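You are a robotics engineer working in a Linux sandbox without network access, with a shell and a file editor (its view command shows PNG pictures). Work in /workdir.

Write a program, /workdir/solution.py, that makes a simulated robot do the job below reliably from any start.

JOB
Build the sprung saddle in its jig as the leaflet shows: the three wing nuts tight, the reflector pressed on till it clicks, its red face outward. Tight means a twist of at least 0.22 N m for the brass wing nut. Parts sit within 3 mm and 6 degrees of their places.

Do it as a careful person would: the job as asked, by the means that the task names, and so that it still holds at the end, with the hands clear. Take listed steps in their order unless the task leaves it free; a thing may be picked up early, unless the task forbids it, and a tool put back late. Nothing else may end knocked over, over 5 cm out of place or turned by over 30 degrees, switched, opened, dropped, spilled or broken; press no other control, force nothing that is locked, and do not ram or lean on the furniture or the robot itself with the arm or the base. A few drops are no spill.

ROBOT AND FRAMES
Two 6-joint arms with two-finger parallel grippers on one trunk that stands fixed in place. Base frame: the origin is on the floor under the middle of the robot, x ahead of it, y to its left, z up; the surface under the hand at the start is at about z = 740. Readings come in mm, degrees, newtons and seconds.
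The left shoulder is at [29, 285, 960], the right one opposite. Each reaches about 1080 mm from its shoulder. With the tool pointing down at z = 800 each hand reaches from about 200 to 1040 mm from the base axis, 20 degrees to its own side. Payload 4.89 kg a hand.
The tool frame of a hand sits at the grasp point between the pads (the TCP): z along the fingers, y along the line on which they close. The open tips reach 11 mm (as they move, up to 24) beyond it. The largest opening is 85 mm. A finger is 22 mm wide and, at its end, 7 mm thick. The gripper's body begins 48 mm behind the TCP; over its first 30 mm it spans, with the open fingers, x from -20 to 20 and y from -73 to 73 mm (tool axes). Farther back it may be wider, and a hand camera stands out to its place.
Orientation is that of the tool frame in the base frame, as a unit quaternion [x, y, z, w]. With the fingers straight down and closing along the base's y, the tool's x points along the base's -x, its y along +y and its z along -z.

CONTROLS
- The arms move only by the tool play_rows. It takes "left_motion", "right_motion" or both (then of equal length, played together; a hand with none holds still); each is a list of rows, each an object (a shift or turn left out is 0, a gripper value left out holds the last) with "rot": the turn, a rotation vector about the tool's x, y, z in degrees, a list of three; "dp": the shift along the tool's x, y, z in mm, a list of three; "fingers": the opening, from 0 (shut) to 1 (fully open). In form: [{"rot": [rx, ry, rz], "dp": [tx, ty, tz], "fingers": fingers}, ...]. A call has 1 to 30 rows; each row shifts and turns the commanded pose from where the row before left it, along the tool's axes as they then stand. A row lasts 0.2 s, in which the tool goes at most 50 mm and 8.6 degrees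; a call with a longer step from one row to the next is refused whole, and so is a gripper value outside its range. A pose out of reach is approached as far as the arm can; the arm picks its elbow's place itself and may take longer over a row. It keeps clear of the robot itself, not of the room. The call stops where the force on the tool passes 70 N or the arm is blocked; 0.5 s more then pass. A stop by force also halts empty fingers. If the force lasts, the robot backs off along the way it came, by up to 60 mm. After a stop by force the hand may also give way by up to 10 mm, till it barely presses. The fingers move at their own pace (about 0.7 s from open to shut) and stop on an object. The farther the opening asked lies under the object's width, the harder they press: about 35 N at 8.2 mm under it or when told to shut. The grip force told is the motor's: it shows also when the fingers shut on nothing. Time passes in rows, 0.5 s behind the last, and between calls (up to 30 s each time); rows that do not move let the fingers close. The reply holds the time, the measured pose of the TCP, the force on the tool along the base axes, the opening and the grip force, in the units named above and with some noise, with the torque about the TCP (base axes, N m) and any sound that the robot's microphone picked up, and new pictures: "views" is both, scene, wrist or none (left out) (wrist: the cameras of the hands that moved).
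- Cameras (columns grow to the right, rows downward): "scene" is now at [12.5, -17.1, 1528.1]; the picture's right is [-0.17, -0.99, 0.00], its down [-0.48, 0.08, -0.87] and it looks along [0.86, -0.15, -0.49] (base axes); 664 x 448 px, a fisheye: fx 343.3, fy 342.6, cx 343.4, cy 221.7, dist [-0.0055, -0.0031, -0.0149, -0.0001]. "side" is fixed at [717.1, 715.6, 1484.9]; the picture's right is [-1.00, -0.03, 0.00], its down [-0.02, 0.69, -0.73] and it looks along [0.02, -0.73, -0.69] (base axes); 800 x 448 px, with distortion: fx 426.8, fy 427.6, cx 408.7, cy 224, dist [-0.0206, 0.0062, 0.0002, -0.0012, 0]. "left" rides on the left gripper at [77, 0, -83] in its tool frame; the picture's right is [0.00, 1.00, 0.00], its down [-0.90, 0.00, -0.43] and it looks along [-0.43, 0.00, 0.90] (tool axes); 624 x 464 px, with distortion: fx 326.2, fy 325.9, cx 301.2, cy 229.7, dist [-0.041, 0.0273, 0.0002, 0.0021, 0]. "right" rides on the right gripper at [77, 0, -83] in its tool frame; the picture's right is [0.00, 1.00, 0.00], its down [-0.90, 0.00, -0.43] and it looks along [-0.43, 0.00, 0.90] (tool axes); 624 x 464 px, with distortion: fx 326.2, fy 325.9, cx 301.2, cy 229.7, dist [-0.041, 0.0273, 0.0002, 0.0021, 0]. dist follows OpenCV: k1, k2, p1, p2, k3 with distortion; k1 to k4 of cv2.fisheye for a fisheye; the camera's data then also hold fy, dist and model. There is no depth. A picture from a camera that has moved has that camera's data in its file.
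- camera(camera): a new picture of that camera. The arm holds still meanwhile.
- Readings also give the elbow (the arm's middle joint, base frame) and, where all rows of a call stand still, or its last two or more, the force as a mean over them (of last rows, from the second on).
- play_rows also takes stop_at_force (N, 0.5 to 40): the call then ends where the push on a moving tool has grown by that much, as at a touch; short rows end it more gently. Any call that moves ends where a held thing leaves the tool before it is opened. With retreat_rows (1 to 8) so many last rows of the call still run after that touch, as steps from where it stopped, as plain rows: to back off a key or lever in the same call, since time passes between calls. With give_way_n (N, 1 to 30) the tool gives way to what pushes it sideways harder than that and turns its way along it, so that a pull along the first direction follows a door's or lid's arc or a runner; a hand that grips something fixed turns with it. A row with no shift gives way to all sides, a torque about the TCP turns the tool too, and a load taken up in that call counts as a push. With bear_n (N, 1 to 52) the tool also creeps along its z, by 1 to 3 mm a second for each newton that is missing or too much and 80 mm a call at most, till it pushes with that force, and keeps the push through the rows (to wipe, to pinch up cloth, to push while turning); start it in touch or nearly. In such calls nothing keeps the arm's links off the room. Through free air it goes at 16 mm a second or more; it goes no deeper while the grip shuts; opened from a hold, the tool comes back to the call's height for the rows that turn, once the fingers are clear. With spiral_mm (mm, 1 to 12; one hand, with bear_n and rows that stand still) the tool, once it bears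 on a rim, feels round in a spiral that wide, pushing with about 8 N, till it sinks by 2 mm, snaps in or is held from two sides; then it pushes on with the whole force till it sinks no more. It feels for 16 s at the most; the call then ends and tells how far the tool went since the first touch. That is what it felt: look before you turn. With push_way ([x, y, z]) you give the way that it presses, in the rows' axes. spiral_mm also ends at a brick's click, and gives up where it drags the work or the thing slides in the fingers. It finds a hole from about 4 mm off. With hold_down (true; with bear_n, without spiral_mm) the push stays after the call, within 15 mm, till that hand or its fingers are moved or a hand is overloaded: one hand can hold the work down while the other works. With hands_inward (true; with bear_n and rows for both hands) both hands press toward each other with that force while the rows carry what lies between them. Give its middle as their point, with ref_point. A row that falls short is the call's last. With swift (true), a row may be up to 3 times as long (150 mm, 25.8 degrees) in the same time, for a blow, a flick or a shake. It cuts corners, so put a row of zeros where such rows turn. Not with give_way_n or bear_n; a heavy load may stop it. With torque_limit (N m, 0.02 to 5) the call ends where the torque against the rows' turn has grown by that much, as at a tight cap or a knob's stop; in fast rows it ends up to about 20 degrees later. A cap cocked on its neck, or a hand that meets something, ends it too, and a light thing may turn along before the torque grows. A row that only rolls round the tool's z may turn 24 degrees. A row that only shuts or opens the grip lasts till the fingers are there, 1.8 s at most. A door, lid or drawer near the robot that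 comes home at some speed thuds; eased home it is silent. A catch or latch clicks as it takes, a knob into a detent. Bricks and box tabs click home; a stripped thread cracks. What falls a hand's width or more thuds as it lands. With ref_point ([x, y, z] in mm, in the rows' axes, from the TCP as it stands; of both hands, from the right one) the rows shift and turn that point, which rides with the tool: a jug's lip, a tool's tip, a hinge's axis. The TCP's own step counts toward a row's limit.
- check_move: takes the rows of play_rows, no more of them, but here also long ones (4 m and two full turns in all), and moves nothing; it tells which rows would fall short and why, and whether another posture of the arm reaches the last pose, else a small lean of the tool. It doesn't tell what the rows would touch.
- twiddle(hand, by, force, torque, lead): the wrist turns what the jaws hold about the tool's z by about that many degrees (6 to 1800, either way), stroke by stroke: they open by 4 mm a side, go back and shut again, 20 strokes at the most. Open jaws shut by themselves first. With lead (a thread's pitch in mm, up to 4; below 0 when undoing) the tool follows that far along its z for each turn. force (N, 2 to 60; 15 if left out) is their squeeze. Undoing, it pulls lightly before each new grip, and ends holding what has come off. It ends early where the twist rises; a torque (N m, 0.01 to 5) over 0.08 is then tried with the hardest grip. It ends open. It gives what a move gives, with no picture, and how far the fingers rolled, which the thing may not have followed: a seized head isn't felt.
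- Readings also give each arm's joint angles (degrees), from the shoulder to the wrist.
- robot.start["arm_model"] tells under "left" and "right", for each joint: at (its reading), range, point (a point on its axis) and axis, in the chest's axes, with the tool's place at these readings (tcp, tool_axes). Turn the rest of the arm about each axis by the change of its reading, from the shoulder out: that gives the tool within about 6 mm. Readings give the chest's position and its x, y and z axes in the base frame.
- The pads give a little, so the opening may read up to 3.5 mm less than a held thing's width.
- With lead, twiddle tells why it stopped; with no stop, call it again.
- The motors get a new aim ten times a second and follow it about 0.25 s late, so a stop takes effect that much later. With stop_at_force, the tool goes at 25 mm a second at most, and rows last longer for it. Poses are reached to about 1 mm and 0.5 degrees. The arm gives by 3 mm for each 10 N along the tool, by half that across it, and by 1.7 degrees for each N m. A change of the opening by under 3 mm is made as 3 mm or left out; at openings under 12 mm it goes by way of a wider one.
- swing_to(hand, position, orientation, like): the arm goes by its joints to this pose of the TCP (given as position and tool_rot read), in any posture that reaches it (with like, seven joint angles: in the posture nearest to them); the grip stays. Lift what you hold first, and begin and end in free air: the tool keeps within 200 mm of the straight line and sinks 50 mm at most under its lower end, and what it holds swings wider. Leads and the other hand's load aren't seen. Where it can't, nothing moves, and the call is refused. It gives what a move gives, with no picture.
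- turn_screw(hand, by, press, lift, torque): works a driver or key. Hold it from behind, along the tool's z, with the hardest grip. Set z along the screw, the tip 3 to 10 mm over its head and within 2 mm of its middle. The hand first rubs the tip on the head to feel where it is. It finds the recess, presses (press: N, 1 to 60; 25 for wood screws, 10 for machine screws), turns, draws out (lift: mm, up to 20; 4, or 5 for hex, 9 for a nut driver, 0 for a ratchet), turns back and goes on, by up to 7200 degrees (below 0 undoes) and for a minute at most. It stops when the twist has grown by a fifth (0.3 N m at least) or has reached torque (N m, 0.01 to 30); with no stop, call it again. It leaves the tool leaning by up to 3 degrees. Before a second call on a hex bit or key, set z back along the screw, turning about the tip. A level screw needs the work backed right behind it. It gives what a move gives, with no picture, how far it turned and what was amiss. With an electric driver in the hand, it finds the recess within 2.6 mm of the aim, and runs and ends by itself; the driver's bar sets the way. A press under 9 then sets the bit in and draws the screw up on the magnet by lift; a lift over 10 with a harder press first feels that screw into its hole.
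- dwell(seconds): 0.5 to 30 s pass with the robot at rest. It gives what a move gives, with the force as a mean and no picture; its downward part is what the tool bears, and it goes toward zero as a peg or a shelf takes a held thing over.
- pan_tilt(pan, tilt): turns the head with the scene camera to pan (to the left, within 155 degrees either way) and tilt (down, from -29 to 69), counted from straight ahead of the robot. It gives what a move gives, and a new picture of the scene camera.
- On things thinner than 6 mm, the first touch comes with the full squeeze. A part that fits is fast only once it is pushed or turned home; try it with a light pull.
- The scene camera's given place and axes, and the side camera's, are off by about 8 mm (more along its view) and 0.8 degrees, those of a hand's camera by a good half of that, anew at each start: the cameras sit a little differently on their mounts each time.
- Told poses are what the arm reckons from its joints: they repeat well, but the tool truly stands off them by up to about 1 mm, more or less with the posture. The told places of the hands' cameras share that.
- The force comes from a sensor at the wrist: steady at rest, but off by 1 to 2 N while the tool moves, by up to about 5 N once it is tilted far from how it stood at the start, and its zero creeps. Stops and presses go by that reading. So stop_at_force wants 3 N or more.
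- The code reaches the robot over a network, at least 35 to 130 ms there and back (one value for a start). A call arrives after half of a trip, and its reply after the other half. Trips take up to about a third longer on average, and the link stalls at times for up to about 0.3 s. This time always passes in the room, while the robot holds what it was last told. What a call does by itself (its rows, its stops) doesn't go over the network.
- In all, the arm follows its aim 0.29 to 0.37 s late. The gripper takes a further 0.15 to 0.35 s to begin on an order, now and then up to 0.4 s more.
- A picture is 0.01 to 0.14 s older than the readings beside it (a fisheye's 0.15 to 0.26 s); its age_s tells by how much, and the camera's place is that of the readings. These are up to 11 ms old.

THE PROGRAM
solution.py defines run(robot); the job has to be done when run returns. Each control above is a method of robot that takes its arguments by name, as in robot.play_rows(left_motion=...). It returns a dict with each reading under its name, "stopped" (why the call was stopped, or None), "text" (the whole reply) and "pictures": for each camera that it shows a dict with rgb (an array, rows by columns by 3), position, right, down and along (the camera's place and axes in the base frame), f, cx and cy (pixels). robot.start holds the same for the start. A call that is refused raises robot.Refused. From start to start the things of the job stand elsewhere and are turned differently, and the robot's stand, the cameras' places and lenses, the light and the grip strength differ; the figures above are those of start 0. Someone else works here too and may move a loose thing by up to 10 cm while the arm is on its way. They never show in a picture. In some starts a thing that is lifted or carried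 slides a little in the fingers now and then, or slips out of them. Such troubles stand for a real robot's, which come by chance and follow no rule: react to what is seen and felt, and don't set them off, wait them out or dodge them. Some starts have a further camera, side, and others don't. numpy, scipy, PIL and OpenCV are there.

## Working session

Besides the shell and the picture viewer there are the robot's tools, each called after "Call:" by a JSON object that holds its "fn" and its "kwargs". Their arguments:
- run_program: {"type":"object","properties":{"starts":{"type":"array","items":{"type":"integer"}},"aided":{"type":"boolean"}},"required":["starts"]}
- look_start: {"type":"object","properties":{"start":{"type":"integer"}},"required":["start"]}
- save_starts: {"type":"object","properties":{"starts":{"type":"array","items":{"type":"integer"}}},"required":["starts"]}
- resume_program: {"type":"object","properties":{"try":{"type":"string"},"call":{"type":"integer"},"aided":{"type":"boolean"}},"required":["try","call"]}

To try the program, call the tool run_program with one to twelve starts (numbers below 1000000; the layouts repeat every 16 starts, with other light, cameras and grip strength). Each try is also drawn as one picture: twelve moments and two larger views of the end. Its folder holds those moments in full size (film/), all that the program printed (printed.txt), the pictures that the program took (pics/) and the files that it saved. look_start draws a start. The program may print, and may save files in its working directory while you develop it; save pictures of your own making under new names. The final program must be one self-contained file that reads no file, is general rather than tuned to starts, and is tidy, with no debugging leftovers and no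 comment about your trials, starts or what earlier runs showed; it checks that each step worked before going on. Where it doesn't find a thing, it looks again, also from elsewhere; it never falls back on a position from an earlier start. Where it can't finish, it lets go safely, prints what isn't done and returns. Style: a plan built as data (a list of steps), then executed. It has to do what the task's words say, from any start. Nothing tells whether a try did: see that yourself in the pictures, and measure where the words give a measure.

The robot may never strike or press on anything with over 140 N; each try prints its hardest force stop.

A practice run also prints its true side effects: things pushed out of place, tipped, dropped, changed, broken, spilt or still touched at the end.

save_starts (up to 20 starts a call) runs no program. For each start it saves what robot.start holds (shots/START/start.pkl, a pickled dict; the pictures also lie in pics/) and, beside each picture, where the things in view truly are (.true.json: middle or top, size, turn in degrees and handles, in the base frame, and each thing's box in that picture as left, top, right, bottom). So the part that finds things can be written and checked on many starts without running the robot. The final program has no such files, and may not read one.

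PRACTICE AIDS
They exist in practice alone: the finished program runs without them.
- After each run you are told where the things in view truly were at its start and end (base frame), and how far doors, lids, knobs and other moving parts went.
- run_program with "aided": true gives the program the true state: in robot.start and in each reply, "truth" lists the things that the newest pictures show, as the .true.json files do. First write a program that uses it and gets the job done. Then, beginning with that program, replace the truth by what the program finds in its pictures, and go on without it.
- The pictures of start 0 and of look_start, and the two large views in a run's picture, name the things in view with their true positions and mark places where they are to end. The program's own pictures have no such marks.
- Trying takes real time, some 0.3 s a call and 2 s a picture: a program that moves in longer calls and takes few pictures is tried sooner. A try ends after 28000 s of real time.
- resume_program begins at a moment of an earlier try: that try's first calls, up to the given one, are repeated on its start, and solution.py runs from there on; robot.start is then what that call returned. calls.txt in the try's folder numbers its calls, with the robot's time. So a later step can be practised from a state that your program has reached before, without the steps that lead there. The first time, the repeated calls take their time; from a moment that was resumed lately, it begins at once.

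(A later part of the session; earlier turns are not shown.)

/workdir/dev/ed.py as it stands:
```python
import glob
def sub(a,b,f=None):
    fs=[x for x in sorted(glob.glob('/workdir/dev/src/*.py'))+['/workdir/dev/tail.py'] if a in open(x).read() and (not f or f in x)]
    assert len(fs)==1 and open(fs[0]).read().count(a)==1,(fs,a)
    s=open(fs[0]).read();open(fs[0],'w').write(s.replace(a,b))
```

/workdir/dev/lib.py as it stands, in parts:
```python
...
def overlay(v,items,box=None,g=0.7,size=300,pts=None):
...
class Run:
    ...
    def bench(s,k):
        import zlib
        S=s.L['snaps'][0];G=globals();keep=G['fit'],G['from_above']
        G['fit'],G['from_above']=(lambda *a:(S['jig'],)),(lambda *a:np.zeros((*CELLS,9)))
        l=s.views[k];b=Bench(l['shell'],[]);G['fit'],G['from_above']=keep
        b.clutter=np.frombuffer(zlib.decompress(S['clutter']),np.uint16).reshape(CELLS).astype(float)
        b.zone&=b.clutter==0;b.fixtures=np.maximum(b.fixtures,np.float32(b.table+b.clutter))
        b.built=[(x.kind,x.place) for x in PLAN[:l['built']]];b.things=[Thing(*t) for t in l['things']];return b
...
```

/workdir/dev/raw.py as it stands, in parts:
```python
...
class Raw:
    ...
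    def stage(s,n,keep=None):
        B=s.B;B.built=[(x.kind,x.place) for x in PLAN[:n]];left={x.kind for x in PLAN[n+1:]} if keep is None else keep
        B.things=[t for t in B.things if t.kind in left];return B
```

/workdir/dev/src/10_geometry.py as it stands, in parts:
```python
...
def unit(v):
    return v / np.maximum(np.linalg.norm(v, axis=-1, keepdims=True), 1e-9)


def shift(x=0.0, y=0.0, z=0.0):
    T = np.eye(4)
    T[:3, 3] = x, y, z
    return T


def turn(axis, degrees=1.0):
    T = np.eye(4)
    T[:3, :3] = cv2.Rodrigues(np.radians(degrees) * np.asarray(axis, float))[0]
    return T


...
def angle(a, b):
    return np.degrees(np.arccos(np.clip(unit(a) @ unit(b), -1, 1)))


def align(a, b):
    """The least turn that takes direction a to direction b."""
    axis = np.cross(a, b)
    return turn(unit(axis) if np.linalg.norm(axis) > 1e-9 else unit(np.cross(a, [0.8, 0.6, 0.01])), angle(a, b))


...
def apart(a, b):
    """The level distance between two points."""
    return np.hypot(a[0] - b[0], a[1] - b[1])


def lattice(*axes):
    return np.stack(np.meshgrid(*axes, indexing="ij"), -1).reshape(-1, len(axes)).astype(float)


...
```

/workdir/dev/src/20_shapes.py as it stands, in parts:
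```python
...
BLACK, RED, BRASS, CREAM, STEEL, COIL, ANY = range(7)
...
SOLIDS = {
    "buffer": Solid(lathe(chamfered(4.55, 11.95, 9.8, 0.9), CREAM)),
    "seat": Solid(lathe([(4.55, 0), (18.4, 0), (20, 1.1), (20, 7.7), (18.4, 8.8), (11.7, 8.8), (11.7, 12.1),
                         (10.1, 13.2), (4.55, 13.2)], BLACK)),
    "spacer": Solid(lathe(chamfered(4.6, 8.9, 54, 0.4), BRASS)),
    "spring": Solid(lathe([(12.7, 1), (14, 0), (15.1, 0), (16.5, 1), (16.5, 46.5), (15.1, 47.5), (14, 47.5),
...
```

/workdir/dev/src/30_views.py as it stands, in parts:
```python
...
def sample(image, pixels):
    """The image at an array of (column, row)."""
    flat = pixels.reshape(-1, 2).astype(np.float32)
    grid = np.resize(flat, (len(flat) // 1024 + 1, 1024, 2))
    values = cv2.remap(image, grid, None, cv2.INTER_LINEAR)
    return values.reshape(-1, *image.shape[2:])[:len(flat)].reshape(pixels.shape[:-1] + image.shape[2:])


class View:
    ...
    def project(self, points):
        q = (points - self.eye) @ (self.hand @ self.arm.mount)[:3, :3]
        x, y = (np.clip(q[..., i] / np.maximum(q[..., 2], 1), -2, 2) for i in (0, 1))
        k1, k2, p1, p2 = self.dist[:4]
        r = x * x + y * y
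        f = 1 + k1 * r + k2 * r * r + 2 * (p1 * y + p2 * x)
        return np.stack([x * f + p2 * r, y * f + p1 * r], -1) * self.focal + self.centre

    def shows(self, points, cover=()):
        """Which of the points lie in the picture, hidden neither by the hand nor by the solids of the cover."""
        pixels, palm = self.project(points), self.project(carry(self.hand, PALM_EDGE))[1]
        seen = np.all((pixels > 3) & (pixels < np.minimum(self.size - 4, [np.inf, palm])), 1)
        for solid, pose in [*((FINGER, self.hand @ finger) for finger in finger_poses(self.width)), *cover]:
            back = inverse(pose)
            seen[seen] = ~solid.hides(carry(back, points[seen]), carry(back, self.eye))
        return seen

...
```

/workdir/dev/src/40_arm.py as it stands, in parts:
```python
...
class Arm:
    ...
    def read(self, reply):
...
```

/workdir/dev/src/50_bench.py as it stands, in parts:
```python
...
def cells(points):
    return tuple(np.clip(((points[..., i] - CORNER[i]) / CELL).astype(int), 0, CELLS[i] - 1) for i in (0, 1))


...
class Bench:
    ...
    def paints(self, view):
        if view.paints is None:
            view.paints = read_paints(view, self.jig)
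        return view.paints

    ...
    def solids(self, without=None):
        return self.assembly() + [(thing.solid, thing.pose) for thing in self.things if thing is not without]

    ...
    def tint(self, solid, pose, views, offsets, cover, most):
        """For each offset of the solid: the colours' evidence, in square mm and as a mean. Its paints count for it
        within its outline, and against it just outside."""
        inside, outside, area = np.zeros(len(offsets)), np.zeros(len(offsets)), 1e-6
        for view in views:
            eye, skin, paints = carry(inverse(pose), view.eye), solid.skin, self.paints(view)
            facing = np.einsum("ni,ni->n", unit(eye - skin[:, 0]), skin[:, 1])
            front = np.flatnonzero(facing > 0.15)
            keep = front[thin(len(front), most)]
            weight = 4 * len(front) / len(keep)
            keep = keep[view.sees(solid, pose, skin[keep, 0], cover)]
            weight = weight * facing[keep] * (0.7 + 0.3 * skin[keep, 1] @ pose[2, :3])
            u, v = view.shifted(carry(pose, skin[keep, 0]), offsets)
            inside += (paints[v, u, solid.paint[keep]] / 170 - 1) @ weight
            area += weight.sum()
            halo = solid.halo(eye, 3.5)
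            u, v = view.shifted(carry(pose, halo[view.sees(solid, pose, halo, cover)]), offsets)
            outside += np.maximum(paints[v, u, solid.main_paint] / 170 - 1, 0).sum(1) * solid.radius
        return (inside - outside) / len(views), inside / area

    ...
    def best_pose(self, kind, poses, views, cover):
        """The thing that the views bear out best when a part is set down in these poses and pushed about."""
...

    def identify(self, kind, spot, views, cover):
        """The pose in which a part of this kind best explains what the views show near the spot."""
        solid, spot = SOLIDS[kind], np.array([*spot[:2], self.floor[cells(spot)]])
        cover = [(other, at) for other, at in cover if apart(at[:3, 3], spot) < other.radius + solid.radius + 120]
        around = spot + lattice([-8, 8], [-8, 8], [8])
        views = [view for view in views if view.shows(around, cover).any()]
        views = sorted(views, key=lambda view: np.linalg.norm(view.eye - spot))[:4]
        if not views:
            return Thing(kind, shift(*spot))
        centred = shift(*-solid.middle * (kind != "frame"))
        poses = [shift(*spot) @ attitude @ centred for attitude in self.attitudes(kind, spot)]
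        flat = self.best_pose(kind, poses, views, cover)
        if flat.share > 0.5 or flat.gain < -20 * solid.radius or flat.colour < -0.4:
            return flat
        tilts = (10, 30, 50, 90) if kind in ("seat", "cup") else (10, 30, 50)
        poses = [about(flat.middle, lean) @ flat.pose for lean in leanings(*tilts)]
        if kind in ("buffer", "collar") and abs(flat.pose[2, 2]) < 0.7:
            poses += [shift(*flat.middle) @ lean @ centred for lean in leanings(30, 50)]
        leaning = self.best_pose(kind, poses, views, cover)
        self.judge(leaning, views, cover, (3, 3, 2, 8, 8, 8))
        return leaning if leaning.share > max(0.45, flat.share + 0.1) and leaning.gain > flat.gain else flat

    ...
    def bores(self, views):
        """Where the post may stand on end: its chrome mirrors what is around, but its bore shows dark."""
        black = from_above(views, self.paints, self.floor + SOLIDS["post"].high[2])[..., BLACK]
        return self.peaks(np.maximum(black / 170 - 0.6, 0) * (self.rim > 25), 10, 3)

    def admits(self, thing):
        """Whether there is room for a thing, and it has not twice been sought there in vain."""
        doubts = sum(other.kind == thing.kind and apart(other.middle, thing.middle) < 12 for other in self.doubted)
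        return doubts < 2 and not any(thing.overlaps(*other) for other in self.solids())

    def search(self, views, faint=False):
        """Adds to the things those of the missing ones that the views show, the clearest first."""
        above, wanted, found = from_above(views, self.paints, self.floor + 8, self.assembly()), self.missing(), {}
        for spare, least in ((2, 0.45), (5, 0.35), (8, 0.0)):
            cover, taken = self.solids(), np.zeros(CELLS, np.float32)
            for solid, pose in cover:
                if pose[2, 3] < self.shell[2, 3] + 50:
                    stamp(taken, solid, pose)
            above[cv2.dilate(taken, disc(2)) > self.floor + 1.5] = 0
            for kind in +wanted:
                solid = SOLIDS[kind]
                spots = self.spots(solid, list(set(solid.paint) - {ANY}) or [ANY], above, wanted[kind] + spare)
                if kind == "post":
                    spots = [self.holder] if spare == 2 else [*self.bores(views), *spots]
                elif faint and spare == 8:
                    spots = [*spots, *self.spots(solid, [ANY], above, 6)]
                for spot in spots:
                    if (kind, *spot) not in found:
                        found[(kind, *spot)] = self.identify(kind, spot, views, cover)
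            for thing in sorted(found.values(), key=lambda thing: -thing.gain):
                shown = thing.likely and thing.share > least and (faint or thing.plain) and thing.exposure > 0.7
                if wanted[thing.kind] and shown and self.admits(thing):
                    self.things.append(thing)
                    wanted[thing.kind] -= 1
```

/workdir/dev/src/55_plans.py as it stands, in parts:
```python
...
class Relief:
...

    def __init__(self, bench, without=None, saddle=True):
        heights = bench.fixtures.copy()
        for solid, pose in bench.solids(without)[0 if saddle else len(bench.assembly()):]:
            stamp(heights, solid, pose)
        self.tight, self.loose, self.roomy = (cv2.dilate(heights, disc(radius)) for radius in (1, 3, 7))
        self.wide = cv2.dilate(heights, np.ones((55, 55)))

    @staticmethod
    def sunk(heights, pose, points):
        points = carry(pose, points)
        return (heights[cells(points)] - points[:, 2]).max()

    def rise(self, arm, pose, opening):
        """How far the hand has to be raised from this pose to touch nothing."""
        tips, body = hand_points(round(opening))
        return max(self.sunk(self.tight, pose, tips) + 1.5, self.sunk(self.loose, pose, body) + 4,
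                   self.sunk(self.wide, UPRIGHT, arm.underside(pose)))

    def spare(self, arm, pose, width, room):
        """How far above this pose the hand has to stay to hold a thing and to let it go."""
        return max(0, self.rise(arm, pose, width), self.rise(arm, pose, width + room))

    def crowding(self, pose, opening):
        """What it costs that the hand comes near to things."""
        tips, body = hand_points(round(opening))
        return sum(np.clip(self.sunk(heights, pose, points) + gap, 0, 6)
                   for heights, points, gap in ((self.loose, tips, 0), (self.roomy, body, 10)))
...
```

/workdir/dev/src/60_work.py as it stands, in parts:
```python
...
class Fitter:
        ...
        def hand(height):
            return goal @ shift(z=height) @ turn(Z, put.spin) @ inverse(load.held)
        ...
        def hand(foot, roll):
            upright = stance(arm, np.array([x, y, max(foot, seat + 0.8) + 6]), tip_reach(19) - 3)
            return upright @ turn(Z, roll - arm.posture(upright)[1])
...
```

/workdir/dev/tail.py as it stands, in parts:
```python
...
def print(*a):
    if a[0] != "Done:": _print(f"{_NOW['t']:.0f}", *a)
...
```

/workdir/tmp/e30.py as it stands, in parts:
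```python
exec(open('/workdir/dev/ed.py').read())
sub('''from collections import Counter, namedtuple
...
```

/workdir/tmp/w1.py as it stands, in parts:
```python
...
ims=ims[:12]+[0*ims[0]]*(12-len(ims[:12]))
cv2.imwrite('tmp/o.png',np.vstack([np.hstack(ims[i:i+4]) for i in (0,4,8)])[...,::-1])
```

```bash
cd /workdir; cat > tmp/w3.py <<'E'
exec(open('/workdir/dev/raw.py').read())
for n in '023_start34 023_start35 023_start39 023_start94 025_start38 025_start40 025_start41 025_start42 026_start45 026_start47 026_start49 029_start57'.split():
    R=Run(n);out=[];last=None
    for k,l in enumerate(R.views):
        if l['built']!=15: continue
        T=l['truth'];T=T.get('things',T) if isinstance(T,dict) else T
        c=[tuple(t['centre']) for t in T or [] if t['name']=='seat post']
        s=l['tag'][:4]+('' if not c else '*' if c==last else str(c[0]));last=c or last
        out.append((k,s))
    txt='';p=None
    for k,s in out:
        if s!=p: txt+=f' {k}:{s}'
        p=s
    print(n,txt[:600])
E
python tmp/w3.py
```

```text
023_start34  129:insp(735.0, 305.0, 801.0) 130:insp* 131:sigh(769.0, 342.0, 765.0) 132:sigh* 133:take* 136:insp* 138:take* 141:insp* 143:take* 146:insp* 148:take* 151:insp* 153:take* 156:swee* 161:insp* 163:take* 166:insp* 168:take* 171:sigh* 173:take* 176:insp* 178:take* 181:swee* 186:insp* 188:take* 191:insp* 193:take* 196:insp* 198:take* 201:insp* 203:inse(825.0, -45.0, 927.0) 204:sigh(830.0, -47.0, 873.0)
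023_start35  125:insp(735.0, 355.0, 801.0) 126:insp* 127:sigh(734.0, 356.0, 801.0) 128:sigh* 129:take* 132:insp* 134:inse(846.0, 0.0, 929.0) 135:sigh(830.0, 4.0, 873.0)
023_start39  263:insp(735.0, 355.0, 801.0) 264:insp* 265:sigh(365.0, 711.0, 11.0) 266:sigh* 267:take* 270:insp* 272:take* 275:swee* 280:insp* 282:take* 285:insp* 287:take* 290:insp* 292:take* 295:insp* 297:take* 300:insp* 302:take* 305:insp* 307:take* 310:insp* 312:sigh* 314:take* 317:insp* 319:take* 322:insp* 324:take* 327:insp* 329:take*
023_start94  152:insp(735.0, 455.0, 801.0) 153:insp* 154:sigh(124.0, 399.0, 11.0) 155:sigh(46.0, 572.0, 11.0) 156:take(44.0, 576.0, 11.0) 157:take* 159:insp* 161:take* 164:insp* 166:take* 169:insp* 171:take* 174:swee* 179:insp* 181:take* 184:insp* 186:take* 189:swee* 209:sigh* 211:take* 214:insp* 216:take* 219:insp* 221:take* 224:insp* 226:take* 229:swee* 234:insp* 236:sigh* 238:take* 241:insp* 243:sigh*
025_start38  227:insp(735.0, 355.0, 801.0) 228:insp* 229:sigh(776.0, 348.0, 760.0) 230:sigh* 231:look* 234:insp* 236:inse(831.0, 4.0, 928.0) 237:sigh(830.0, 5.0, 873.0)
025_start40  263:insp(735.0, 355.0, 801.0) 264:insp* 265:sigh(827.0, 209.0, 760.0) 266:sigh* 267:look* 270:insp* 272:inse(829.0, 4.0, 929.0) 273:sigh(829.0, 4.0, 873.0)
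025_start41  151:insp(735.0, 355.0, 801.0) 152:insp* 153:sigh(733.0, 346.0, 802.0) 154:sigh* 155:look* 158:insp* 160:look* 163:insp* 165:sigh(731.0, 344.0, 804.0) 166:sigh* 167:look* 170:insp* 172:look* 175:insp* 177:look* 184:insp* 186:look* 189:sigh* 191:look* 194:insp* 196:sigh(732.0, 346.0, 803.0) 197:sigh*
025_start42  216:insp(735.0, 455.0, 801.0) 217:insp* 218:sigh(191.0, 3.0, 57.0) 219:sigh* 220:look* 223:insp* 225:look* 232:insp* 234:look* 237:insp* 239:look* 242:insp* 244:look* 251:insp* 253:look* 256:insp* 258:look* 261:insp* 263:look* 270:swee* 280:insp* 282:sigh* 284:look* 287:insp* 289:look* 292:sigh* 294:look* 297:sigh*
026_start45  157:insp(735.0, 305.0, 801.0) 158:insp* 159:sigh(787.0, 296.0, 768.0) 160:sigh* 161:look* 164:insp* 166:inse(838.0, -8.0, 927.0) 167:sigh(830.0, -46.0, 873.0)
026_start47  121:insp(735.0, 455.0, 801.0) 122:insp* 123:sigh(778.0, 321.0, 801.0) 124:sigh* 125:look* 132:swee* 137:insp* 139:sigh* 141:look* 148:swee* 168:sigh* 170:look* 177:sigh* 179:look* 182:insp* 184:look* 191:insp* 193:look* 196:insp* 198:look* 205:swee* 225:sigh*
026_start49  163:insp(735.0, 305.0, 801.0) 164:insp* 165:sigh* 167:look* 170:insp* 172:inse(843.0, -55.0, 930.0) 173:sigh(829.0, -46.0, 873.0)
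029_start57  87:insp(735.0, 355.0, 801.0) 88:insp* 89:sigh* 91:look* 94:insp* 96:inse(845.0, 0.0, 929.0) 97:sigh(830.0, 4.0, 872.0)
```

```bash
cd /workdir; cat > tmp/postcases.py <<'E'
exec(open('/workdir/dev/raw.py').read())
def cases():
    for n,ks,truth in [('023_start34',[133,134,135],(769,342,765)),('023_start34',[156,157,158,159,160],(769,342,765)),('025_start38',[231,232,233],(776,348,760)),('025_start40',[267,268,269],(827,209,760)),
        ('025_start41',[155,156,157],(733,346,802)),('026_start45',[161,162,163],(787,296,768)),('026_start47',[125,126,127],(778,321,801)),('026_start47',[132,133,134,135,136],(778,321,801)),
        ('029_start57',[91,92,93],(735,355,801)),('023_start39',[267,268,269,275,276,277,278,279],None),('023_start94',[156,157,158,*range(189,209)],None),('025_start42',[220,221,222,*range(225,232),*range(270,280)],None)]:
        R=Run(n);B=R.bench(ks[0]);B.things=[t for t in B.things if t.kind!='post'];yield n,B,[R[k] for k in ks],truth
    R=Raw('030_start105');B=R.stage(15)
    yield '105',B,[R[k] for k in (104,105,106)],(758,406,764)
    B.things=[t for t in B.things if t.kind!='post']
    yield '105',B,[R[k] for k in range(163,168)],(758,406,764)
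E
cat > tmp/w4.py <<'E'
exec(open('/workdir/tmp/postcases.py').read())
def rays(v,px):
    K=np.array([[v.focal[0],0,v.centre[0]],[0,v.focal[1],v.centre[1]],[0,0,1]])
    q=cv2.undistortPoints(px.reshape(-1,1,2).astype(float),K,np.array(v.dist,float))[:,0]
    return unit(np.c_[q,np.ones(len(q))]@(v.hand@v.arm.mount)[:3,:3].T)
ims=[]
for n,B,V,truth in cases():
    if truth is None: continue
    p=np.array(truth,float)
    for v in [v for v in V if v.shows(p[None])[0]][:2]:
        u=v.project(p);h=70;s=2
        im=overlay(v,[],box=(u[0],u[1],h),pts=p[None]+500,size=280)
        for ch,col in ((0,(255,0,0)),(2,(0,0,255))):
            L=cv2.createLineSegmentDetector(quant=1.0).detect(np.ascontiguousarray(v.rgb[...,ch]))[0].reshape(-1,2,2)
            for a,b in L:
                if np.linalg.norm(a-b)>15: cv2.line(im,*[tuple(((x-u+h)*s).astype(int).tolist()) for x in (a,b)],col,1)
        cv2.putText(im,f'{n[-2:]} {v.k}',(2,14),0,.5,(255,255,0));ims.append(im)
ims=ims[:24]+[0*ims[0]]*(24-len(ims[:24]))
cv2.imwrite('tmp/o.png',np.vstack([np.hstack(ims[i:i+6]) for i in range(0,24,6)])[...,::-1])
E
python tmp/w4.py
```

```text
(no output)
```

View /workdir/tmp/o.png

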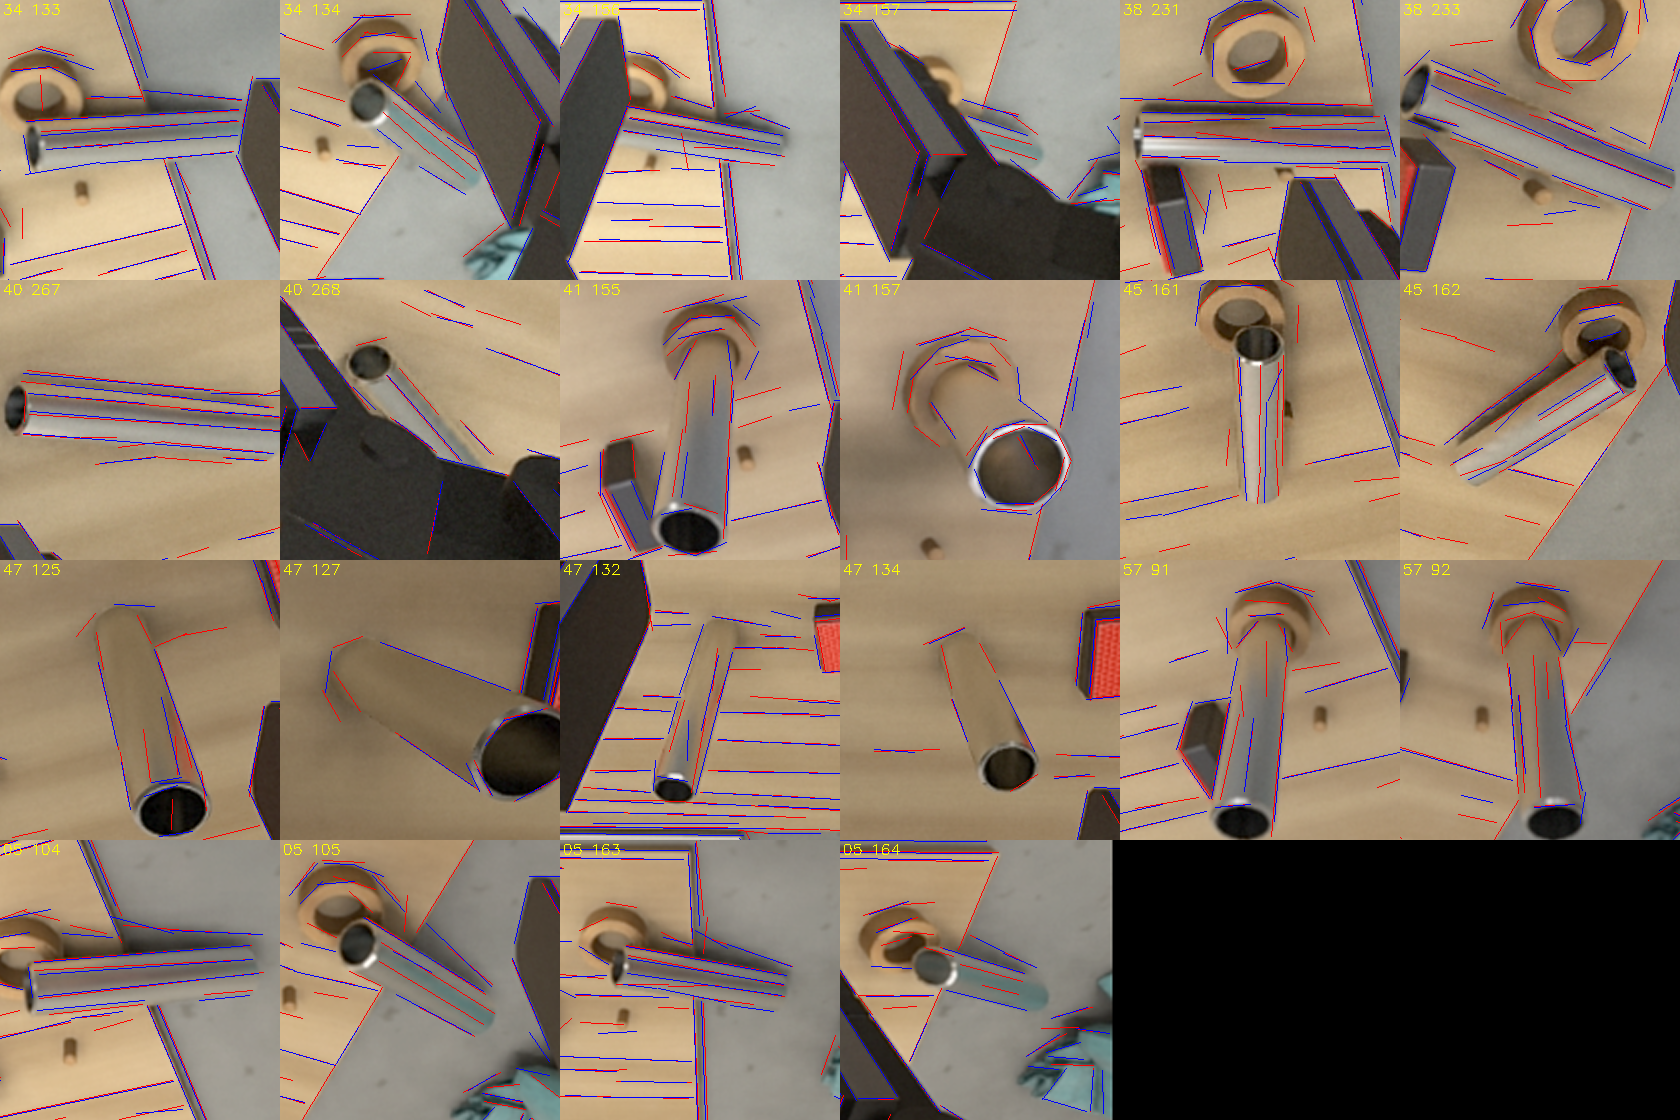

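```bash
cd /workdir; cat > tmp/e31.py <<'E'
exec(open('/workdir/dev/ed.py').read())
sub('''    def shows(self, points, cover=()):
''','''    def at_height(self, pixels, height):
        """The points at this height that lie behind the pixels."""
        flat = ((pixels - self.centre) / self.focal).reshape(-1, 1, 2)
        flat = cv2.undistortPoints(flat, np.eye(3), np.array(self.dist))[:, 0]
        rays = np.c_[flat, np.ones(len(flat))] @ (self.hand @ self.arm.mount)[:3, :3].T
        return self.eye + rays * (height - self.eye[2]) / np.minimum(rays[:, 2:], -0.01)

    def shows(self, points, cover=()):
''')
sub('''            facing = np.einsum("ni,ni->n", unit(eye - skin[:, 0]), skin[:, 1])
''','''            back = unit(eye - skin[:, 0])
            facing = np.einsum("ni,ni->n", back, skin[:, 1])
''')
sub('''            area += weight.sum()
''','''            mirrored = (2 * facing[keep, None] * skin[keep, 1] - back[keep]) @ pose[2, :3]
            inside -= paints[v, u, -1] / 255 @ (weight * (solid.paint[keep] == ANY) * (mirrored > 0.3))
            area += weight.sum()
''')
sub('''        """For each offset of the solid: the colours' evidence, in square mm and as a mean. Its paints count for it
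        within its outline, and against it just outside."""''','''        """For each offset of the solid: the colours' evidence, in square mm and as a mean. Its paints count for it
        within its outline, and against it just outside. Chrome may have any colour, but not where it mirrors the room."""''')
sub('''    def admits(self, thing):
''','''    def streaks(self, views, cover, count):
        """The longest straight lines in grey surroundings, as a lying post shows them: middle, way and eye."""
        lines = []
        for view in views:
            ends = cv2.createLineSegmentDetector(quant=1.0).detect(view.rgb[..., 2].copy())[0]
            for a, b in view.at_height(ends.reshape(-1, 2), self.table + 22).reshape(-1, 2, 3):
                if 25 < apart(a, b) < 125 and apart(a, view.eye) < 350:
                    way, points = unit(b - a), np.linspace(a, b, 8)
                    points = np.concatenate([points + side * np.cross(Z, way) for side in (-4, 4)])
                    colourful = sample(self.paints(view), view.project(points))[:, -1] / 255
                    grey = np.mean(view.shows(points, cover) * self.zone[cells(points)] * (1 - colourful))
                    lines.append((apart(a, b) * (grey - 0.45), (a + b) / 2, way, view.eye))
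        chosen = []
        for worth, middle, way, eye in sorted(lines, key=lambda line: -line[0]):
            if worth > 3 and all(apart(middle, other) > 15 or abs(way @ along) < 0.99 for other, along, _ in chosen):
                chosen.append((middle, way, eye))
        return chosen[:count]

    def fallen_post(self, middle, way, eye, views, cover):
        """The post as it best lies along a streak, flat or with one end propped up."""
        hinge = unit(np.cross(way, eye - middle))
        poses = [shift(*middle) @ turn(hinge, tilt) @ align(Z, way) @ shift(z=slide - SOLIDS["post"].middle[2])
                 for tilt in (0, -6, 6, -12, 12, -18, 18) for slide in (0, -24, 24)]
        return self.best_pose("post", poses, *self.showing(SOLIDS["post"], middle, views, cover))

    def admits(self, thing):
''')
sub('''    def identify(self, kind, spot, views, cover):
        """The pose in which a part of this kind best explains what the views show near the spot."""
        solid, spot = SOLIDS[kind], np.array([*spot[:2], self.floor[cells(spot)]])
        cover = [(other, at) for other, at in cover if apart(at[:3, 3], spot) < other.radius + solid.radius + 120]
        around = spot + lattice([-8, 8], [-8, 8], [8])
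        views = [view for view in views if view.shows(around, cover).any()]
        views = sorted(views, key=lambda view: np.linalg.norm(view.eye - spot))[:4]
''','''    @staticmethod
    def showing(solid, spot, views, cover):
        """The nearest views that show the spot, and what of the cover may hide a solid there."""
        cover = [(other, at) for other, at in cover if apart(at[:3, 3], spot) < other.radius + solid.radius + 120]
        views = [view for view in views if view.shows(spot + lattice([-8, 8], [-8, 8], [0]), cover).any()]
        return sorted(views, key=lambda view: np.linalg.norm(view.eye - spot))[:4], cover

    def identify(self, kind, spot, views, cover):
        """The pose in which a part of this kind best explains what the views show near the spot."""
        solid, spot = SOLIDS[kind], np.array([*spot[:2], self.floor[cells(spot)]])
        views, cover = self.showing(solid, spot + 8 * Z, views, cover)
''')
E
python tmp/e31.py; cat > tmp/w5.py <<'E'
exec(open('/workdir/tmp/postcases.py').read())
for n,B,V,truth in cases():
    t0=time.time();cover=B.solids();S=B.streaks(V,cover,8);t1=time.time();print('==',n,len(V),truth,'%.1fs'%(t1-t0))
    for i,s in enumerate(S):
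        t=B.fallen_post(*s,V,cover);ok=truth and np.linalg.norm(t.middle-truth)<6
        if ok or t.gain>0: print('   ',i,s[0][:2].round(),d(t),'OK' if ok else '')
    print('    %.0fs'%(time.time()-t1),len(S))
E
python tmp/w5.py
```

```text
== 023_start34 3 (769, 342, 765) 0.4s
    0 [774. 342.] post [769. 342. 763.] tilt 75 yaw -119 s 0.49 g 1120 c 0.20 e 3.0 OK
    1 [758. 344.] post [769. 341. 764.] tilt 74 yaw -119 s 0.49 g 1114 c 0.20 e 3.0 OK
    3 [973. 144.] post [974. 176. 767.] tilt 99 yaw -79 s 0.58 g 654 c -0.06 e 0.6 
    4 [787. 351.] post [769. 342. 763.] tilt 105 yaw 61 s 0.48 g 1048 c 0.21 e 3.0 OK
    6 [795. 370.] post [769. 342. 764.] tilt 74 yaw -119 s 0.49 g 1139 c 0.20 e 3.0 OK
    7 [872. 348.] post [860. 360. 752.] tilt 89 yaw -0 s 0.30 g 145 c 0.04 e 1.9 
    3s 8
== 023_start34 5 (769, 342, 765) 0.6s
    0 [776. 343.] post [769. 344. 763.] tilt 79 yaw -115 s 0.24 g 100 c 0.19 e 4.0 OK
    1 [766. 339.] post [769. 342. 765.] tilt 75 yaw -119 s 0.45 g 983 c 0.20 e 4.0 OK
    2 [982. 124.] post [997. 107. 758.] tilt 96 yaw -86 s 0.35 g 99 c -0.12 e 2.4 
    6 [787. 359.] post [769. 342. 765.] tilt 105 yaw 61 s 0.46 g 1007 c 0.20 e 3.9 OK
    7 [754. 308.] post [769. 342. 765.] tilt 106 yaw 61 s 0.46 g 998 c 0.20 e 3.9 OK
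    3s 8
== 025_start38 3 (776, 348, 760) 0.3s
    0 [973. 151.] post [983. 155. 759.] tilt 97 yaw -82 s 0.36 g 60 c -0.12 e 2.6 
    1 [787. 380.] post [776. 348. 759.] tilt 90 yaw -112 s 0.48 g 1223 c 0.15 e 2.0 OK
    2 [968. 265.] post [981. 263. 760.] tilt 90 yaw -90 s 0.34 g 216 c -0.02 e 2.6 
    3 [967. 318.] post [980. 297. 761.] tilt 92 yaw -87 s 0.35 g 209 c 0.01 e 2.4 
    4 [767. 331.] post [776. 348. 759.] tilt 90 yaw -112 s 0.49 g 1189 c 0.12 e 2.0 OK
    7 [774. 315.] post [776. 348. 759.] tilt 89 yaw 68 s 0.49 g 1249 c 0.15 e 2.0 OK
    3s 8
== 025_start40 3 (827, 209, 760) 0.4s
    0 [829. 215.] post [827. 209. 760.] tilt 91 yaw -117 s 0.47 g 1052 c 0.22 e 2.5 OK
    1 [974. -92.] post [988. -78. 756.] tilt 94 yaw 87 s 0.44 g 306 c -0.11 e 1.4 
    2 [975.  18.] post [986.  21. 758.] tilt 90 yaw 90 s 0.47 g 377 c -0.11 e 1.6 
    3 [976.  86.] post [985.  76. 759.] tilt 88 yaw 92 s 0.39 g 189 c -0.11 e 1.6 
    4 [ 979. -193.] post [ 986. -228.  758.] tilt 91 yaw 89 s 0.32 g 82 c -0.04 e 1.7 
    5 [ 972. -214.] post [ 986. -227.  758.] tilt 90 yaw -90 s 0.36 g 153 c -0.04 e 1.6 
    6 [680. 135.] post [669. 142. 753.] tilt 90 yaw -90 s 0.28 g 101 c 0.03 e 1.9 
    7 [ 680. -116.] post [ 669. -119.  758.] tilt 84 yaw -90 s 0.29 g 92 c 0.02 e 1.8 
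    3s 8
== 025_start41 3 (733, 346, 802) 0.3s
    0 [976. 167.] post [982. 150. 760.] tilt 84 yaw -97 s 0.59 g 348 c -0.12 e 1.2 
    3 [966. 317.] post [975. 346. 765.] tilt 97 yaw -82 s 0.45 g 530 c 0.00 e 1.0 
    3s 8
== 026_start45 3 (787, 296, 768) 0.3s
    0 [792. 313.] post [787. 300. 764.] tilt 88 yaw 157 s 0.28 g 305 c 0.18 e 3.0 OK
    1 [816. 289.] post [787. 295. 769.] tilt 81 yaw 163 s 0.58 g 1716 c 0.23 e 3.0 OK
    2 [972. 141.] post [981. 111. 761.] tilt 82 yaw -101 s 0.60 g 305 c -0.12 e 0.8 
    3 [868. 354.] post [890. 361. 751.] tilt 91 yaw 0 s 0.29 g 121 c 0.03 e 2.5 
    4 [722. 354.] post [732. 361. 751.] tilt 90 yaw 0 s 0.29 g 112 c 0.02 e 2.0 
    5 [778. 354.] post [803. 361. 752.] tilt 90 yaw -0 s 0.26 g 5 c 0.02 e 2.9 
    6 [921. 354.] post [910. 361. 751.] tilt 90 yaw 0 s 0.34 g 288 c 0.03 e 2.0 
    7 [966. 190.] post [983. 218. 760.] tilt 81 yaw -101 s 0.56 g 989 c -0.02 e 1.0 
    2s 8
== 026_start47 3 (778, 321, 801) 0.4s
    1 [981. 155.] post [992. 147. 759.] tilt 100 yaw 75 s 0.39 g 198 c -0.12 e 2.2 
    2 [976. -15.] post [982. -24. 761.] tilt 99 yaw -81 s 0.39 g 166 c -0.12 e 1.3 
    5 [977. 281.] post [986. 315. 757.] tilt 93 yaw -86 s 0.36 g 159 c -0.07 e 2.3 
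    6 [964. 346.] post [976. 359. 764.] tilt 98 yaw -78 s 0.30 g 10 c -0.04 e 1.1 
    7 [969. 464.] post [982. 454. 761.] tilt 79 yaw -101 s 0.27 g 7 c 0.02 e 1.3 
    4s 8
== 026_start47 5 (778, 321, 801) 0.6s
    0 [976. 204.] post [987. 227. 756.] tilt 89 yaw 91 s 0.33 g 38 c -0.09 e 2.9 
    1 [984. 263.] post [988. 256. 755.] tilt 90 yaw 90 s 0.34 g 148 c -0.09 e 2.8 
    2 [974. 448.] post [986. 436. 757.] tilt 92 yaw -88 s 0.27 g 5 c 0.01 e 1.7 
    3 [ 973. -159.] post [ 981. -150.  766.] tilt 100 yaw -83 s 0.30 g 86 c -0.02 e 1.0 
    4 [981. -75.] post [987. -92. 756.] tilt 92 yaw -89 s 0.32 g 8 c -0.08 e 1.5 
    5 [973. 249.] post [986. 256. 757.] tilt 91 yaw -89 s 0.35 g 146 c -0.09 e 2.9 
    6 [730. 499.] post [749. 509. 754.] tilt 90 yaw -0 s 0.28 g 31 c 0.01 e 2.7 
    7 [801. 499.] post [793. 509. 755.] tilt 89 yaw -0 s 0.27 g 9 c 0.01 e 3.2 
    3s 8
== 029_start57 3 (735, 355, 801) 0.3s
    3s 8
== 023_start39 8 None 0.8s
    0 [979. 169.] post [993. 158. 762.] tilt 76 yaw -103 s 0.40 g 166 c -0.12 e 2.6 
    2 [986. -98.] post [ 981. -125.  764.] tilt 81 yaw 97 s 0.33 g 77 c -0.10 e 1.0 
    4 [972. 191.] post [986. 159. 758.] tilt 88 yaw -92 s 0.34 g 33 c -0.11 e 2.7 
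    5 [870. 404.] post [895. 410. 751.] tilt 90 yaw 0 s 0.28 g 96 c 0.03 e 3.7 
    7 [ 986. -157.] post [ 993. -155.  762.] tilt 104 yaw 78 s 0.48 g 416 c -0.12 e 0.7 
    3s 8
== 023_start94 23 None 2.5s
    1 [981. 249.] post [986. 258. 758.] tilt 87 yaw -92 s 0.31 g 20 c -0.07 e 3.0 
    2 [722. 502.] post [748. 510. 752.] tilt 90 yaw -0 s 0.28 g 47 c 0.02 e 3.6 
    4s 8
== 025_start42 20 None 2.5s
    3 [977. -23.] post [994. -57. 762.] tilt 79 yaw 98 s 0.35 g 89 c -0.12 e 3.2 
    5s 8
== 105 3 (758, 406, 764) 0.3s
    0 [765. 408.] post [759. 407. 763.] tilt 75 yaw -117 s 0.51 g 1222 c 0.18 e 3.0 OK
    1 [757. 402.] post [758. 407. 764.] tilt 75 yaw -118 s 0.52 g 1280 c 0.18 e 3.0 OK
    2 [752. 419.] post [758. 407. 764.] tilt 75 yaw -118 s 0.53 g 1307 c 0.19 e 3.0 OK
    3 [780. 425.] post [758. 407. 763.] tilt 75 yaw -117 s 0.52 g 1282 c 0.19 e 3.0 OK
    3s 8
== 105 5 (758, 406, 764) 0.6s
    0 [985. 150.] post [988. 151. 756.] tilt 90 yaw -90 s 0.39 g 188 c -0.10 e 3.7 
    1 [765. 409.] post [758. 408. 763.] tilt 76 yaw -114 s 0.29 g 270 c 0.18 e 4.0 OK
    2 [974. 338.] post [987. 349. 756.] tilt 90 yaw -90 s 0.27 g 18 c 0.01 e 3.9 
    3 [980. 180.] post [987. 151. 757.] tilt 92 yaw 88 s 0.36 g 136 c -0.10 e 3.5 
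    4 [765. 402.] post [758. 407. 763.] tilt 105 yaw 63 s 0.48 g 1113 c 0.19 e 4.0 OK
    5 [766. 426.] post [758. 407. 763.] tilt 75 yaw -117 s 0.48 g 1147 c 0.20 e 4.0 OK
    6 [747. 410.] post [759. 407. 763.] tilt 75 yaw -117 s 0.47 g 1101 c 0.19 e 4.0 OK
    7 [746. 410.] post [758. 407. 763.] tilt 75 yaw -117 s 0.48 g 1109 c 0.19 e 4.0 OK
    3s 8
```

```bash
cd /workdir; cat > tmp/e32.py <<'E'
exec(open('/workdir/dev/ed.py').read())
sub('''            ends = cv2.createLineSegmentDetector(quant=1.0).detect(view.rgb[..., 2].copy())[0]
            for a, b in view.at_height(ends.reshape(-1, 2), self.table + 22).reshape(-1, 2, 3):
                if 25 < apart(a, b) < 125 and apart(a, view.eye) < 350:
''','''            ends = cv2.createLineSegmentDetector(quant=1.0).detect(view.rgb[..., 2].copy())[0].reshape(-1, 2, 2)
            on_brink = np.abs(self.brink[cells(view.at_height(ends, self.table + 6))]).max(1) < 7
            for a, b in view.at_height(ends, self.table + 22)[~on_brink]:
                if 25 < apart(a, b) < 125 and apart(a, view.eye) < 350:
''')
sub('''        return self.eye + rays * (height - self.eye[2]) / np.minimum(rays[:, 2:], -0.01)
''','''        points = self.eye + rays * (height - self.eye[2]) / np.minimum(rays[:, 2:], -0.01)
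        return points.reshape(*pixels.shape[:-1], 3)
''')
sub('''                if kind == "post":
                    spots = [self.holder] if spare == 2 else [*self.bores(views), *spots]
                elif faint and spare == 8:
                    spots = [*spots, *self.spots(solid, [ANY], above, 6)]
''','''                if kind == "post":
                    spots = [self.holder] if spare == 2 else self.bores(views)
                    for middle, way, eye in self.streaks(views, cover, 8) if spare == 5 else []:
                        found[(kind, *middle)] = self.fallen_post(middle, way, eye, views, cover)
                elif faint and spare == 8:
                    spots = [*spots, *self.spots(solid, [ANY], above, 6)]
''')
E
python tmp/e32.py; cat > tmp/w6.py <<'E'
exec(open('/workdir/tmp/postcases.py').read())
for n,B,V,truth in cases():
    t0=time.time();print('==',n,len(V),truth);f=B.judge;A=[]
    bp=B.best_pose;B.best_pose=lambda *a:(A.append(bp(*a)),A[-1])[1]
    n0=len(B.things);B.search(V);B.best_pose=bp
    for t in sorted(A,key=lambda t:-t.gain)[:12]:
        ok=truth and np.linalg.norm(t.middle-truth)<6
        if t.kind=='post' and t.gain>60 and not ok: print('       ',d(t))
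    print('    %.0fs'%(time.time()-t0),[d(t) for t in B.things[n0:] if t.kind=='post'])
E
python tmp/w6.py
```

```text
== 023_start34 3 (769, 342, 765)
        post [974. 176. 767.] tilt 99 yaw -79 s 0.58 g 654 c -0.06 e 0.6
    7s ['post [769. 342. 764.] tilt 74 yaw -119 s 0.49 g 1139 c 0.20 e 3.0']
== 023_start34 5 (769, 342, 765)
        post [987. 235. 757.] tilt 91 yaw 89 s 0.32 g 230 c 0.02 e 2.7
        post [997. 107. 758.] tilt 96 yaw -86 s 0.35 g 99 c -0.12 e 2.4
        post [987. 246. 756.] tilt 91 yaw 89 s 0.29 g 93 c 0.02 e 2.5
    8s ['post [769. 342. 765.] tilt 105 yaw 61 s 0.46 g 1007 c 0.20 e 3.9']
== 025_start38 3 (776, 348, 760)
        post [981. 263. 760.] tilt 90 yaw -90 s 0.34 g 216 c -0.02 e 2.6
        post [980. 297. 761.] tilt 92 yaw -87 s 0.35 g 209 c 0.01 e 2.4
        post [913. 405. 759.] tilt 104 yaw 17 s 0.29 g 84 c 0.05 e 1.7
        post [983. 155. 759.] tilt 97 yaw -82 s 0.36 g 60 c -0.12 e 2.6
    8s ['post [776. 348. 759.] tilt 89 yaw 68 s 0.49 g 1249 c 0.15 e 2.0']
== 025_start40 3 (827, 209, 760)
        post [986. -78. 758.] tilt 93 yaw 87 s 0.44 g 387 c -0.11 e 1.4
        post [986.  21. 758.] tilt 90 yaw 90 s 0.47 g 377 c -0.11 e 1.6
        post [988. -78. 756.] tilt 94 yaw 87 s 0.44 g 306 c -0.11 e 1.4
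        post [985.  76. 759.] tilt 88 yaw 92 s 0.39 g 189 c -0.11 e 1.6
        post [963. -49. 782.] tilt 50 yaw -145 s 0.34 g 102 c -0.09 e 1.0
        post [ 986. -228.  758.] tilt 91 yaw 89 s 0.32 g 82 c -0.04 e 1.7
    6s ['post [827. 209. 760.] tilt 91 yaw -117 s 0.47 g 1052 c 0.22 e 2.5']
== 025_start41 3 (733, 346, 802)
    1s ['post [732. 347. 801.] tilt 12 yaw -92 s 0.60 g 1465 c 0.21 e 2.0']
== 026_start45 3 (787, 296, 768)
        post [983. 218. 760.] tilt 81 yaw -101 s 0.56 g 989 c -0.02 e 1.0
        post [981. 111. 761.] tilt 82 yaw -101 s 0.60 g 305 c -0.12 e 0.8
        post [801. 294. 763.] tilt 93 yaw -23 s 0.24 g 114 c 0.16 e 3.0
    7s ['post [787. 295. 769.] tilt 81 yaw 163 s 0.58 g 1716 c 0.23 e 3.0']
== 026_start47 3 (778, 321, 801)
        post [992. 147. 759.] tilt 100 yaw 75 s 0.39 g 198 c -0.12 e 2.2
        post [982. -24. 761.] tilt 99 yaw -81 s 0.39 g 166 c -0.12 e 1.3
        post [986. 315. 757.] tilt 93 yaw -86 s 0.36 g 159 c -0.07 e 2.3
    7s ['post [778. 321. 801.] tilt 0 yaw 141 s 0.57 g 1210 c 0.09 e 2.0']
== 026_start47 5 (778, 321, 801)
        post [1036.  570.  760.] tilt 79 yaw -174 s 0.40 g 318 c 0.15 e 0.5
        post [1003.   49.  750.] tilt 89 yaw -91 s 0.39 g 307 c -0.12 e 1.0
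        post [739. 450. 801.] tilt 10 yaw -62 s 0.39 g 283 c 0.03 e 3.0
        post [988. 256. 755.] tilt 90 yaw 90 s 0.34 g 148 c -0.09 e 2.8
        post [986. 362. 757.] tilt 92 yaw -89 s 0.32 g 147 c -0.01 e 3.0
        post [987. 315. 756.] tilt 90 yaw -90 s 0.33 g 77 c -0.05 e 2.8
    7s ['post [739. 450. 801.] tilt 10 yaw -62 s 0.39 g 283 c 0.03 e 3.0']
== 029_start57 3 (735, 355, 801)
    1s ['post [735. 354. 801.] tilt 0 yaw 28 s 0.60 g 1514 c 0.20 e 3.0']
== 023_start39 8 None
        post [ 993. -155.  762.] tilt 104 yaw 78 s 0.48 g 416 c -0.12 e 0.7
        post [734. 353. 801.] tilt 5 yaw -153 s 0.38 g 278 c -0.06 e 4.0
        post [993. 158. 762.] tilt 76 yaw -103 s 0.40 g 166 c -0.12 e 2.6
        post [ 981. -125.  764.] tilt 81 yaw 97 s 0.33 g 77 c -0.10 e 1.0
        post [983. -46. 762.] tilt 79 yaw 99 s 0.33 g 68 c -0.10 e 0.9
    8s []
== 023_start94 23 None
        post [398. 311. 790.] tilt 29 yaw 57 s 0.26 g 67 c 0.29 e 1.3
    14s []
== 025_start42 20 None
        post [739. 450. 801.] tilt 10 yaw -60 s 0.45 g 452 c 0.02 e 3.5
        post [994. -57. 762.] tilt 79 yaw 98 s 0.35 g 89 c -0.12 e 3.2
        post [988.  50. 755.] tilt 90 yaw -90 s 0.34 g 67 c -0.09 e 3.9
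    13s ['post [739. 450. 801.] tilt 10 yaw -60 s 0.45 g 452 c 0.02 e 3.5']
== 105 3 (758, 406, 764)
        post [766. 416. 758.] tilt 100 yaw 67 s 0.28 g 100 c 0.14 e 3.0
    6s ['post [758. 407. 764.] tilt 75 yaw -118 s 0.53 g 1307 c 0.19 e 3.0']
== 105 5 (758, 406, 764)
        post [988. 151. 756.] tilt 90 yaw -90 s 0.39 g 188 c -0.10 e 3.7
        post [987. 151. 757.] tilt 92 yaw 88 s 0.36 g 136 c -0.10 e 3.5
    7s ['post [758. 407. 763.] tilt 75 yaw -117 s 0.48 g 1147 c 0.20 e 4.0']
```

```bash
cd /workdir; cat > tmp/w7.py <<'E'
exec(open('/workdir/dev/raw.py').read())
for dd in sorted(x for p in sys.argv[1:] for x in glob.glob(f'/workdir/runs/{p}*')):
    try: R=Run(dd.split('/')[-1])
    except Exception as e: continue
    V=R.views;n=next((k for k,l in enumerate(V) if l['things'] is not None),0)
    if n<10: continue
    B=R.bench(n);B.things=[t for t in B.things if t.kind!='post'];views=[R[k] for k in range(n//2)]
    t=B.identify('post',B.holder,views,B.solids());s=f'{dd[-11:]} s {t.share:.2f} g {t.gain:.0f} c {t.colour:.2f} tilt {angle(t.pose[:3,2],Z):.0f}'
    ks=[k for k,l in enumerate(V) if l['built']==15 and l['tag']=='inspect'][:2]
    if ks:
        B=R.bench(ks[0]);B.things=[t for t in B.things if t.kind!='post'];t=B.identify('post',B.holder,[R[k] for k in ks],B.solids());s+=f' | s {t.share:.2f} g {t.gain:.0f} c {t.colour:.2f}'
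    print(s,flush=True)
E
python tmp/w7.py 018 019 021 022 023 > tmp/a.txt & python tmp/w7.py 025 026 028 029 > tmp/b.txt; wait; cat tmp/a.txt tmp/b.txt
```

```text
/018_start0 s 0.65 g 836 c 0.18 tilt 1 | s 0.66 g 1852 c 0.20
018_start12 s 0.58 g 1199 c 0.19 tilt 1 | s 0.60 g 1324 c 0.21
/018_start2 s 0.61 g 782 c 0.18 tilt 1 | s 0.57 g 1380 c 0.21
/018_start7 s 0.59 g 814 c 0.21 tilt 1 | s 0.59 g 1490 c 0.22
/019_start1 s 0.60 g 985 c 0.20 tilt 0 | s 0.68 g 1908 c 0.23
019_start10 s 0.59 g 941 c 0.21 tilt 0 | s 0.70 g 1730 c 0.18
019_start11 s 0.34 g 283 c 0.19 tilt 1
019_start14 s 0.59 g 1138 c 0.18 tilt 0
/019_start5 s 0.61 g 1185 c 0.21 tilt 1 | s 0.63 g 1667 c 0.21
/019_start9 s 0.56 g 763 c 0.21 tilt 1 | s 0.58 g 1422 c 0.21
021_start11 s 0.68 g 1423 c 0.20 tilt 0 | s 0.75 g 2243 c 0.22
021_start14 s 0.61 g 1286 c 0.17 tilt 0
/021_start3 s 0.60 g 694 c 0.20 tilt 1 | s 0.59 g 1433 c 0.21
/021_start4 s 0.61 g 730 c 0.19 tilt 1 | s 0.62 g 1636 c 0.21
/021_start5 s 0.59 g 1143 c 0.20 tilt 1 | s 0.66 g 1752 c 0.20
/021_start6 s 0.69 g 875 c 0.21 tilt 1
022_start20 s 0.66 g 900 c 0.19 tilt 1 | s 0.56 g 1375 c 0.21
022_start22 s 0.61 g 1017 c 0.21 tilt 1 | s 0.62 g 1606 c 0.23
022_start24 s 0.64 g 989 c 0.19 tilt 1 | s 0.64 g 1739 c 0.21
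022_start29 s 0.54 g 635 c 0.19 tilt 2 | s 0.60 g 1529 c 0.21
022_start31 s 0.59 g 1198 c 0.18 tilt 1 | s 0.65 g 1454 c 0.19
022_start78 s 0.42 g 420 c 0.17 tilt 1
023_start33 s 0.60 g 777 c 0.20 tilt 1
023_start34 s 0.56 g 821 c 0.19 tilt 2 | s 0.55 g 1244 c 0.21
023_start35 s 0.65 g 1010 c 0.20 tilt 1 | s 0.60 g 1510 c 0.20
023_start39 s 0.57 g 767 c 0.19 tilt 1 | s 0.52 g 1181 c 0.21
023_start43 s 0.68 g 1340 c 0.18 tilt 1
023_start94 s 0.58 g 1200 c 0.17 tilt 0 | s 0.66 g 1502 c 0.18
025_start36 s 0.58 g 1073 c 0.20 tilt 1
025_start38 s 0.62 g 936 c 0.21 tilt 1 | s 0.61 g 1561 c 0.23
025_start40 s 0.62 g 850 c 0.20 tilt 1 | s 0.61 g 1574 c 0.21
025_start41 s 0.56 g 704 c 0.21 tilt 1 | s 0.55 g 1295 c 0.20
025_start42 s 0.60 g 941 c 0.21 tilt 0 | s 0.61 g 1600 c 0.20
025_start44 s 0.58 g 1217 c 0.18 tilt 1
026_start45 s 0.61 g 1163 c 0.19 tilt 1 | s 0.61 g 1564 c 0.22
026_start47 s 0.63 g 1390 c 0.20 tilt 1 | s 0.65 g 1684 c 0.21
026_start48 s 0.67 g 1068 c 0.18 tilt 1 | s 0.65 g 1757 c 0.20
026_start49 s 0.59 g 1237 c 0.21 tilt 1 | s 0.67 g 1629 c 0.23
026_start50 s 0.64 g 1349 c 0.18 tilt 0 | s 0.66 g 1786 c 0.21
026_start51 s 0.58 g 715 c 0.20 tilt 1 | s 0.42 g 617 c 0.20
028_start52 s 0.61 g 790 c 0.20 tilt 1 | s 0.55 g 1306 c 0.20
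028_start54 s 0.58 g 821 c 0.20 tilt 1 | s 0.57 g 1371 c 0.21
028_start55 s 0.62 g 879 c 0.21 tilt 1 | s 0.67 g 1865 c 0.20
028_start56 s 0.65 g 976 c 0.20 tilt 1 | s 0.62 g 1614 c 0.20
028_start57 s 0.58 g 787 c 0.21 tilt 1
028_start58 s 0.54 g 1017 c 0.17 tilt 0
029_start57 s 0.55 g 700 c 0.21 tilt 1 | s 0.55 g 1294 c 0.21
029_start58 s 0.52 g 693 c 0.19 tilt 1 | s 0.59 g 1288 c 0.19
029_start59 s 0.70 g 1759 c 0.21 tilt 0 | s 0.66 g 1715 c 0.17
029_start60 s 0.64 g 1464 c 0.19 tilt 1 | s 0.69 g 1645 c 0.20
029_start61 s 0.59 g 712 c 0.17 tilt 3 | s 0.56 g 1393 c 0.21
029_start63 s 0.66 g 1501 c 0.20 tilt 0 | s 0.70 g 1818 c 0.20
```

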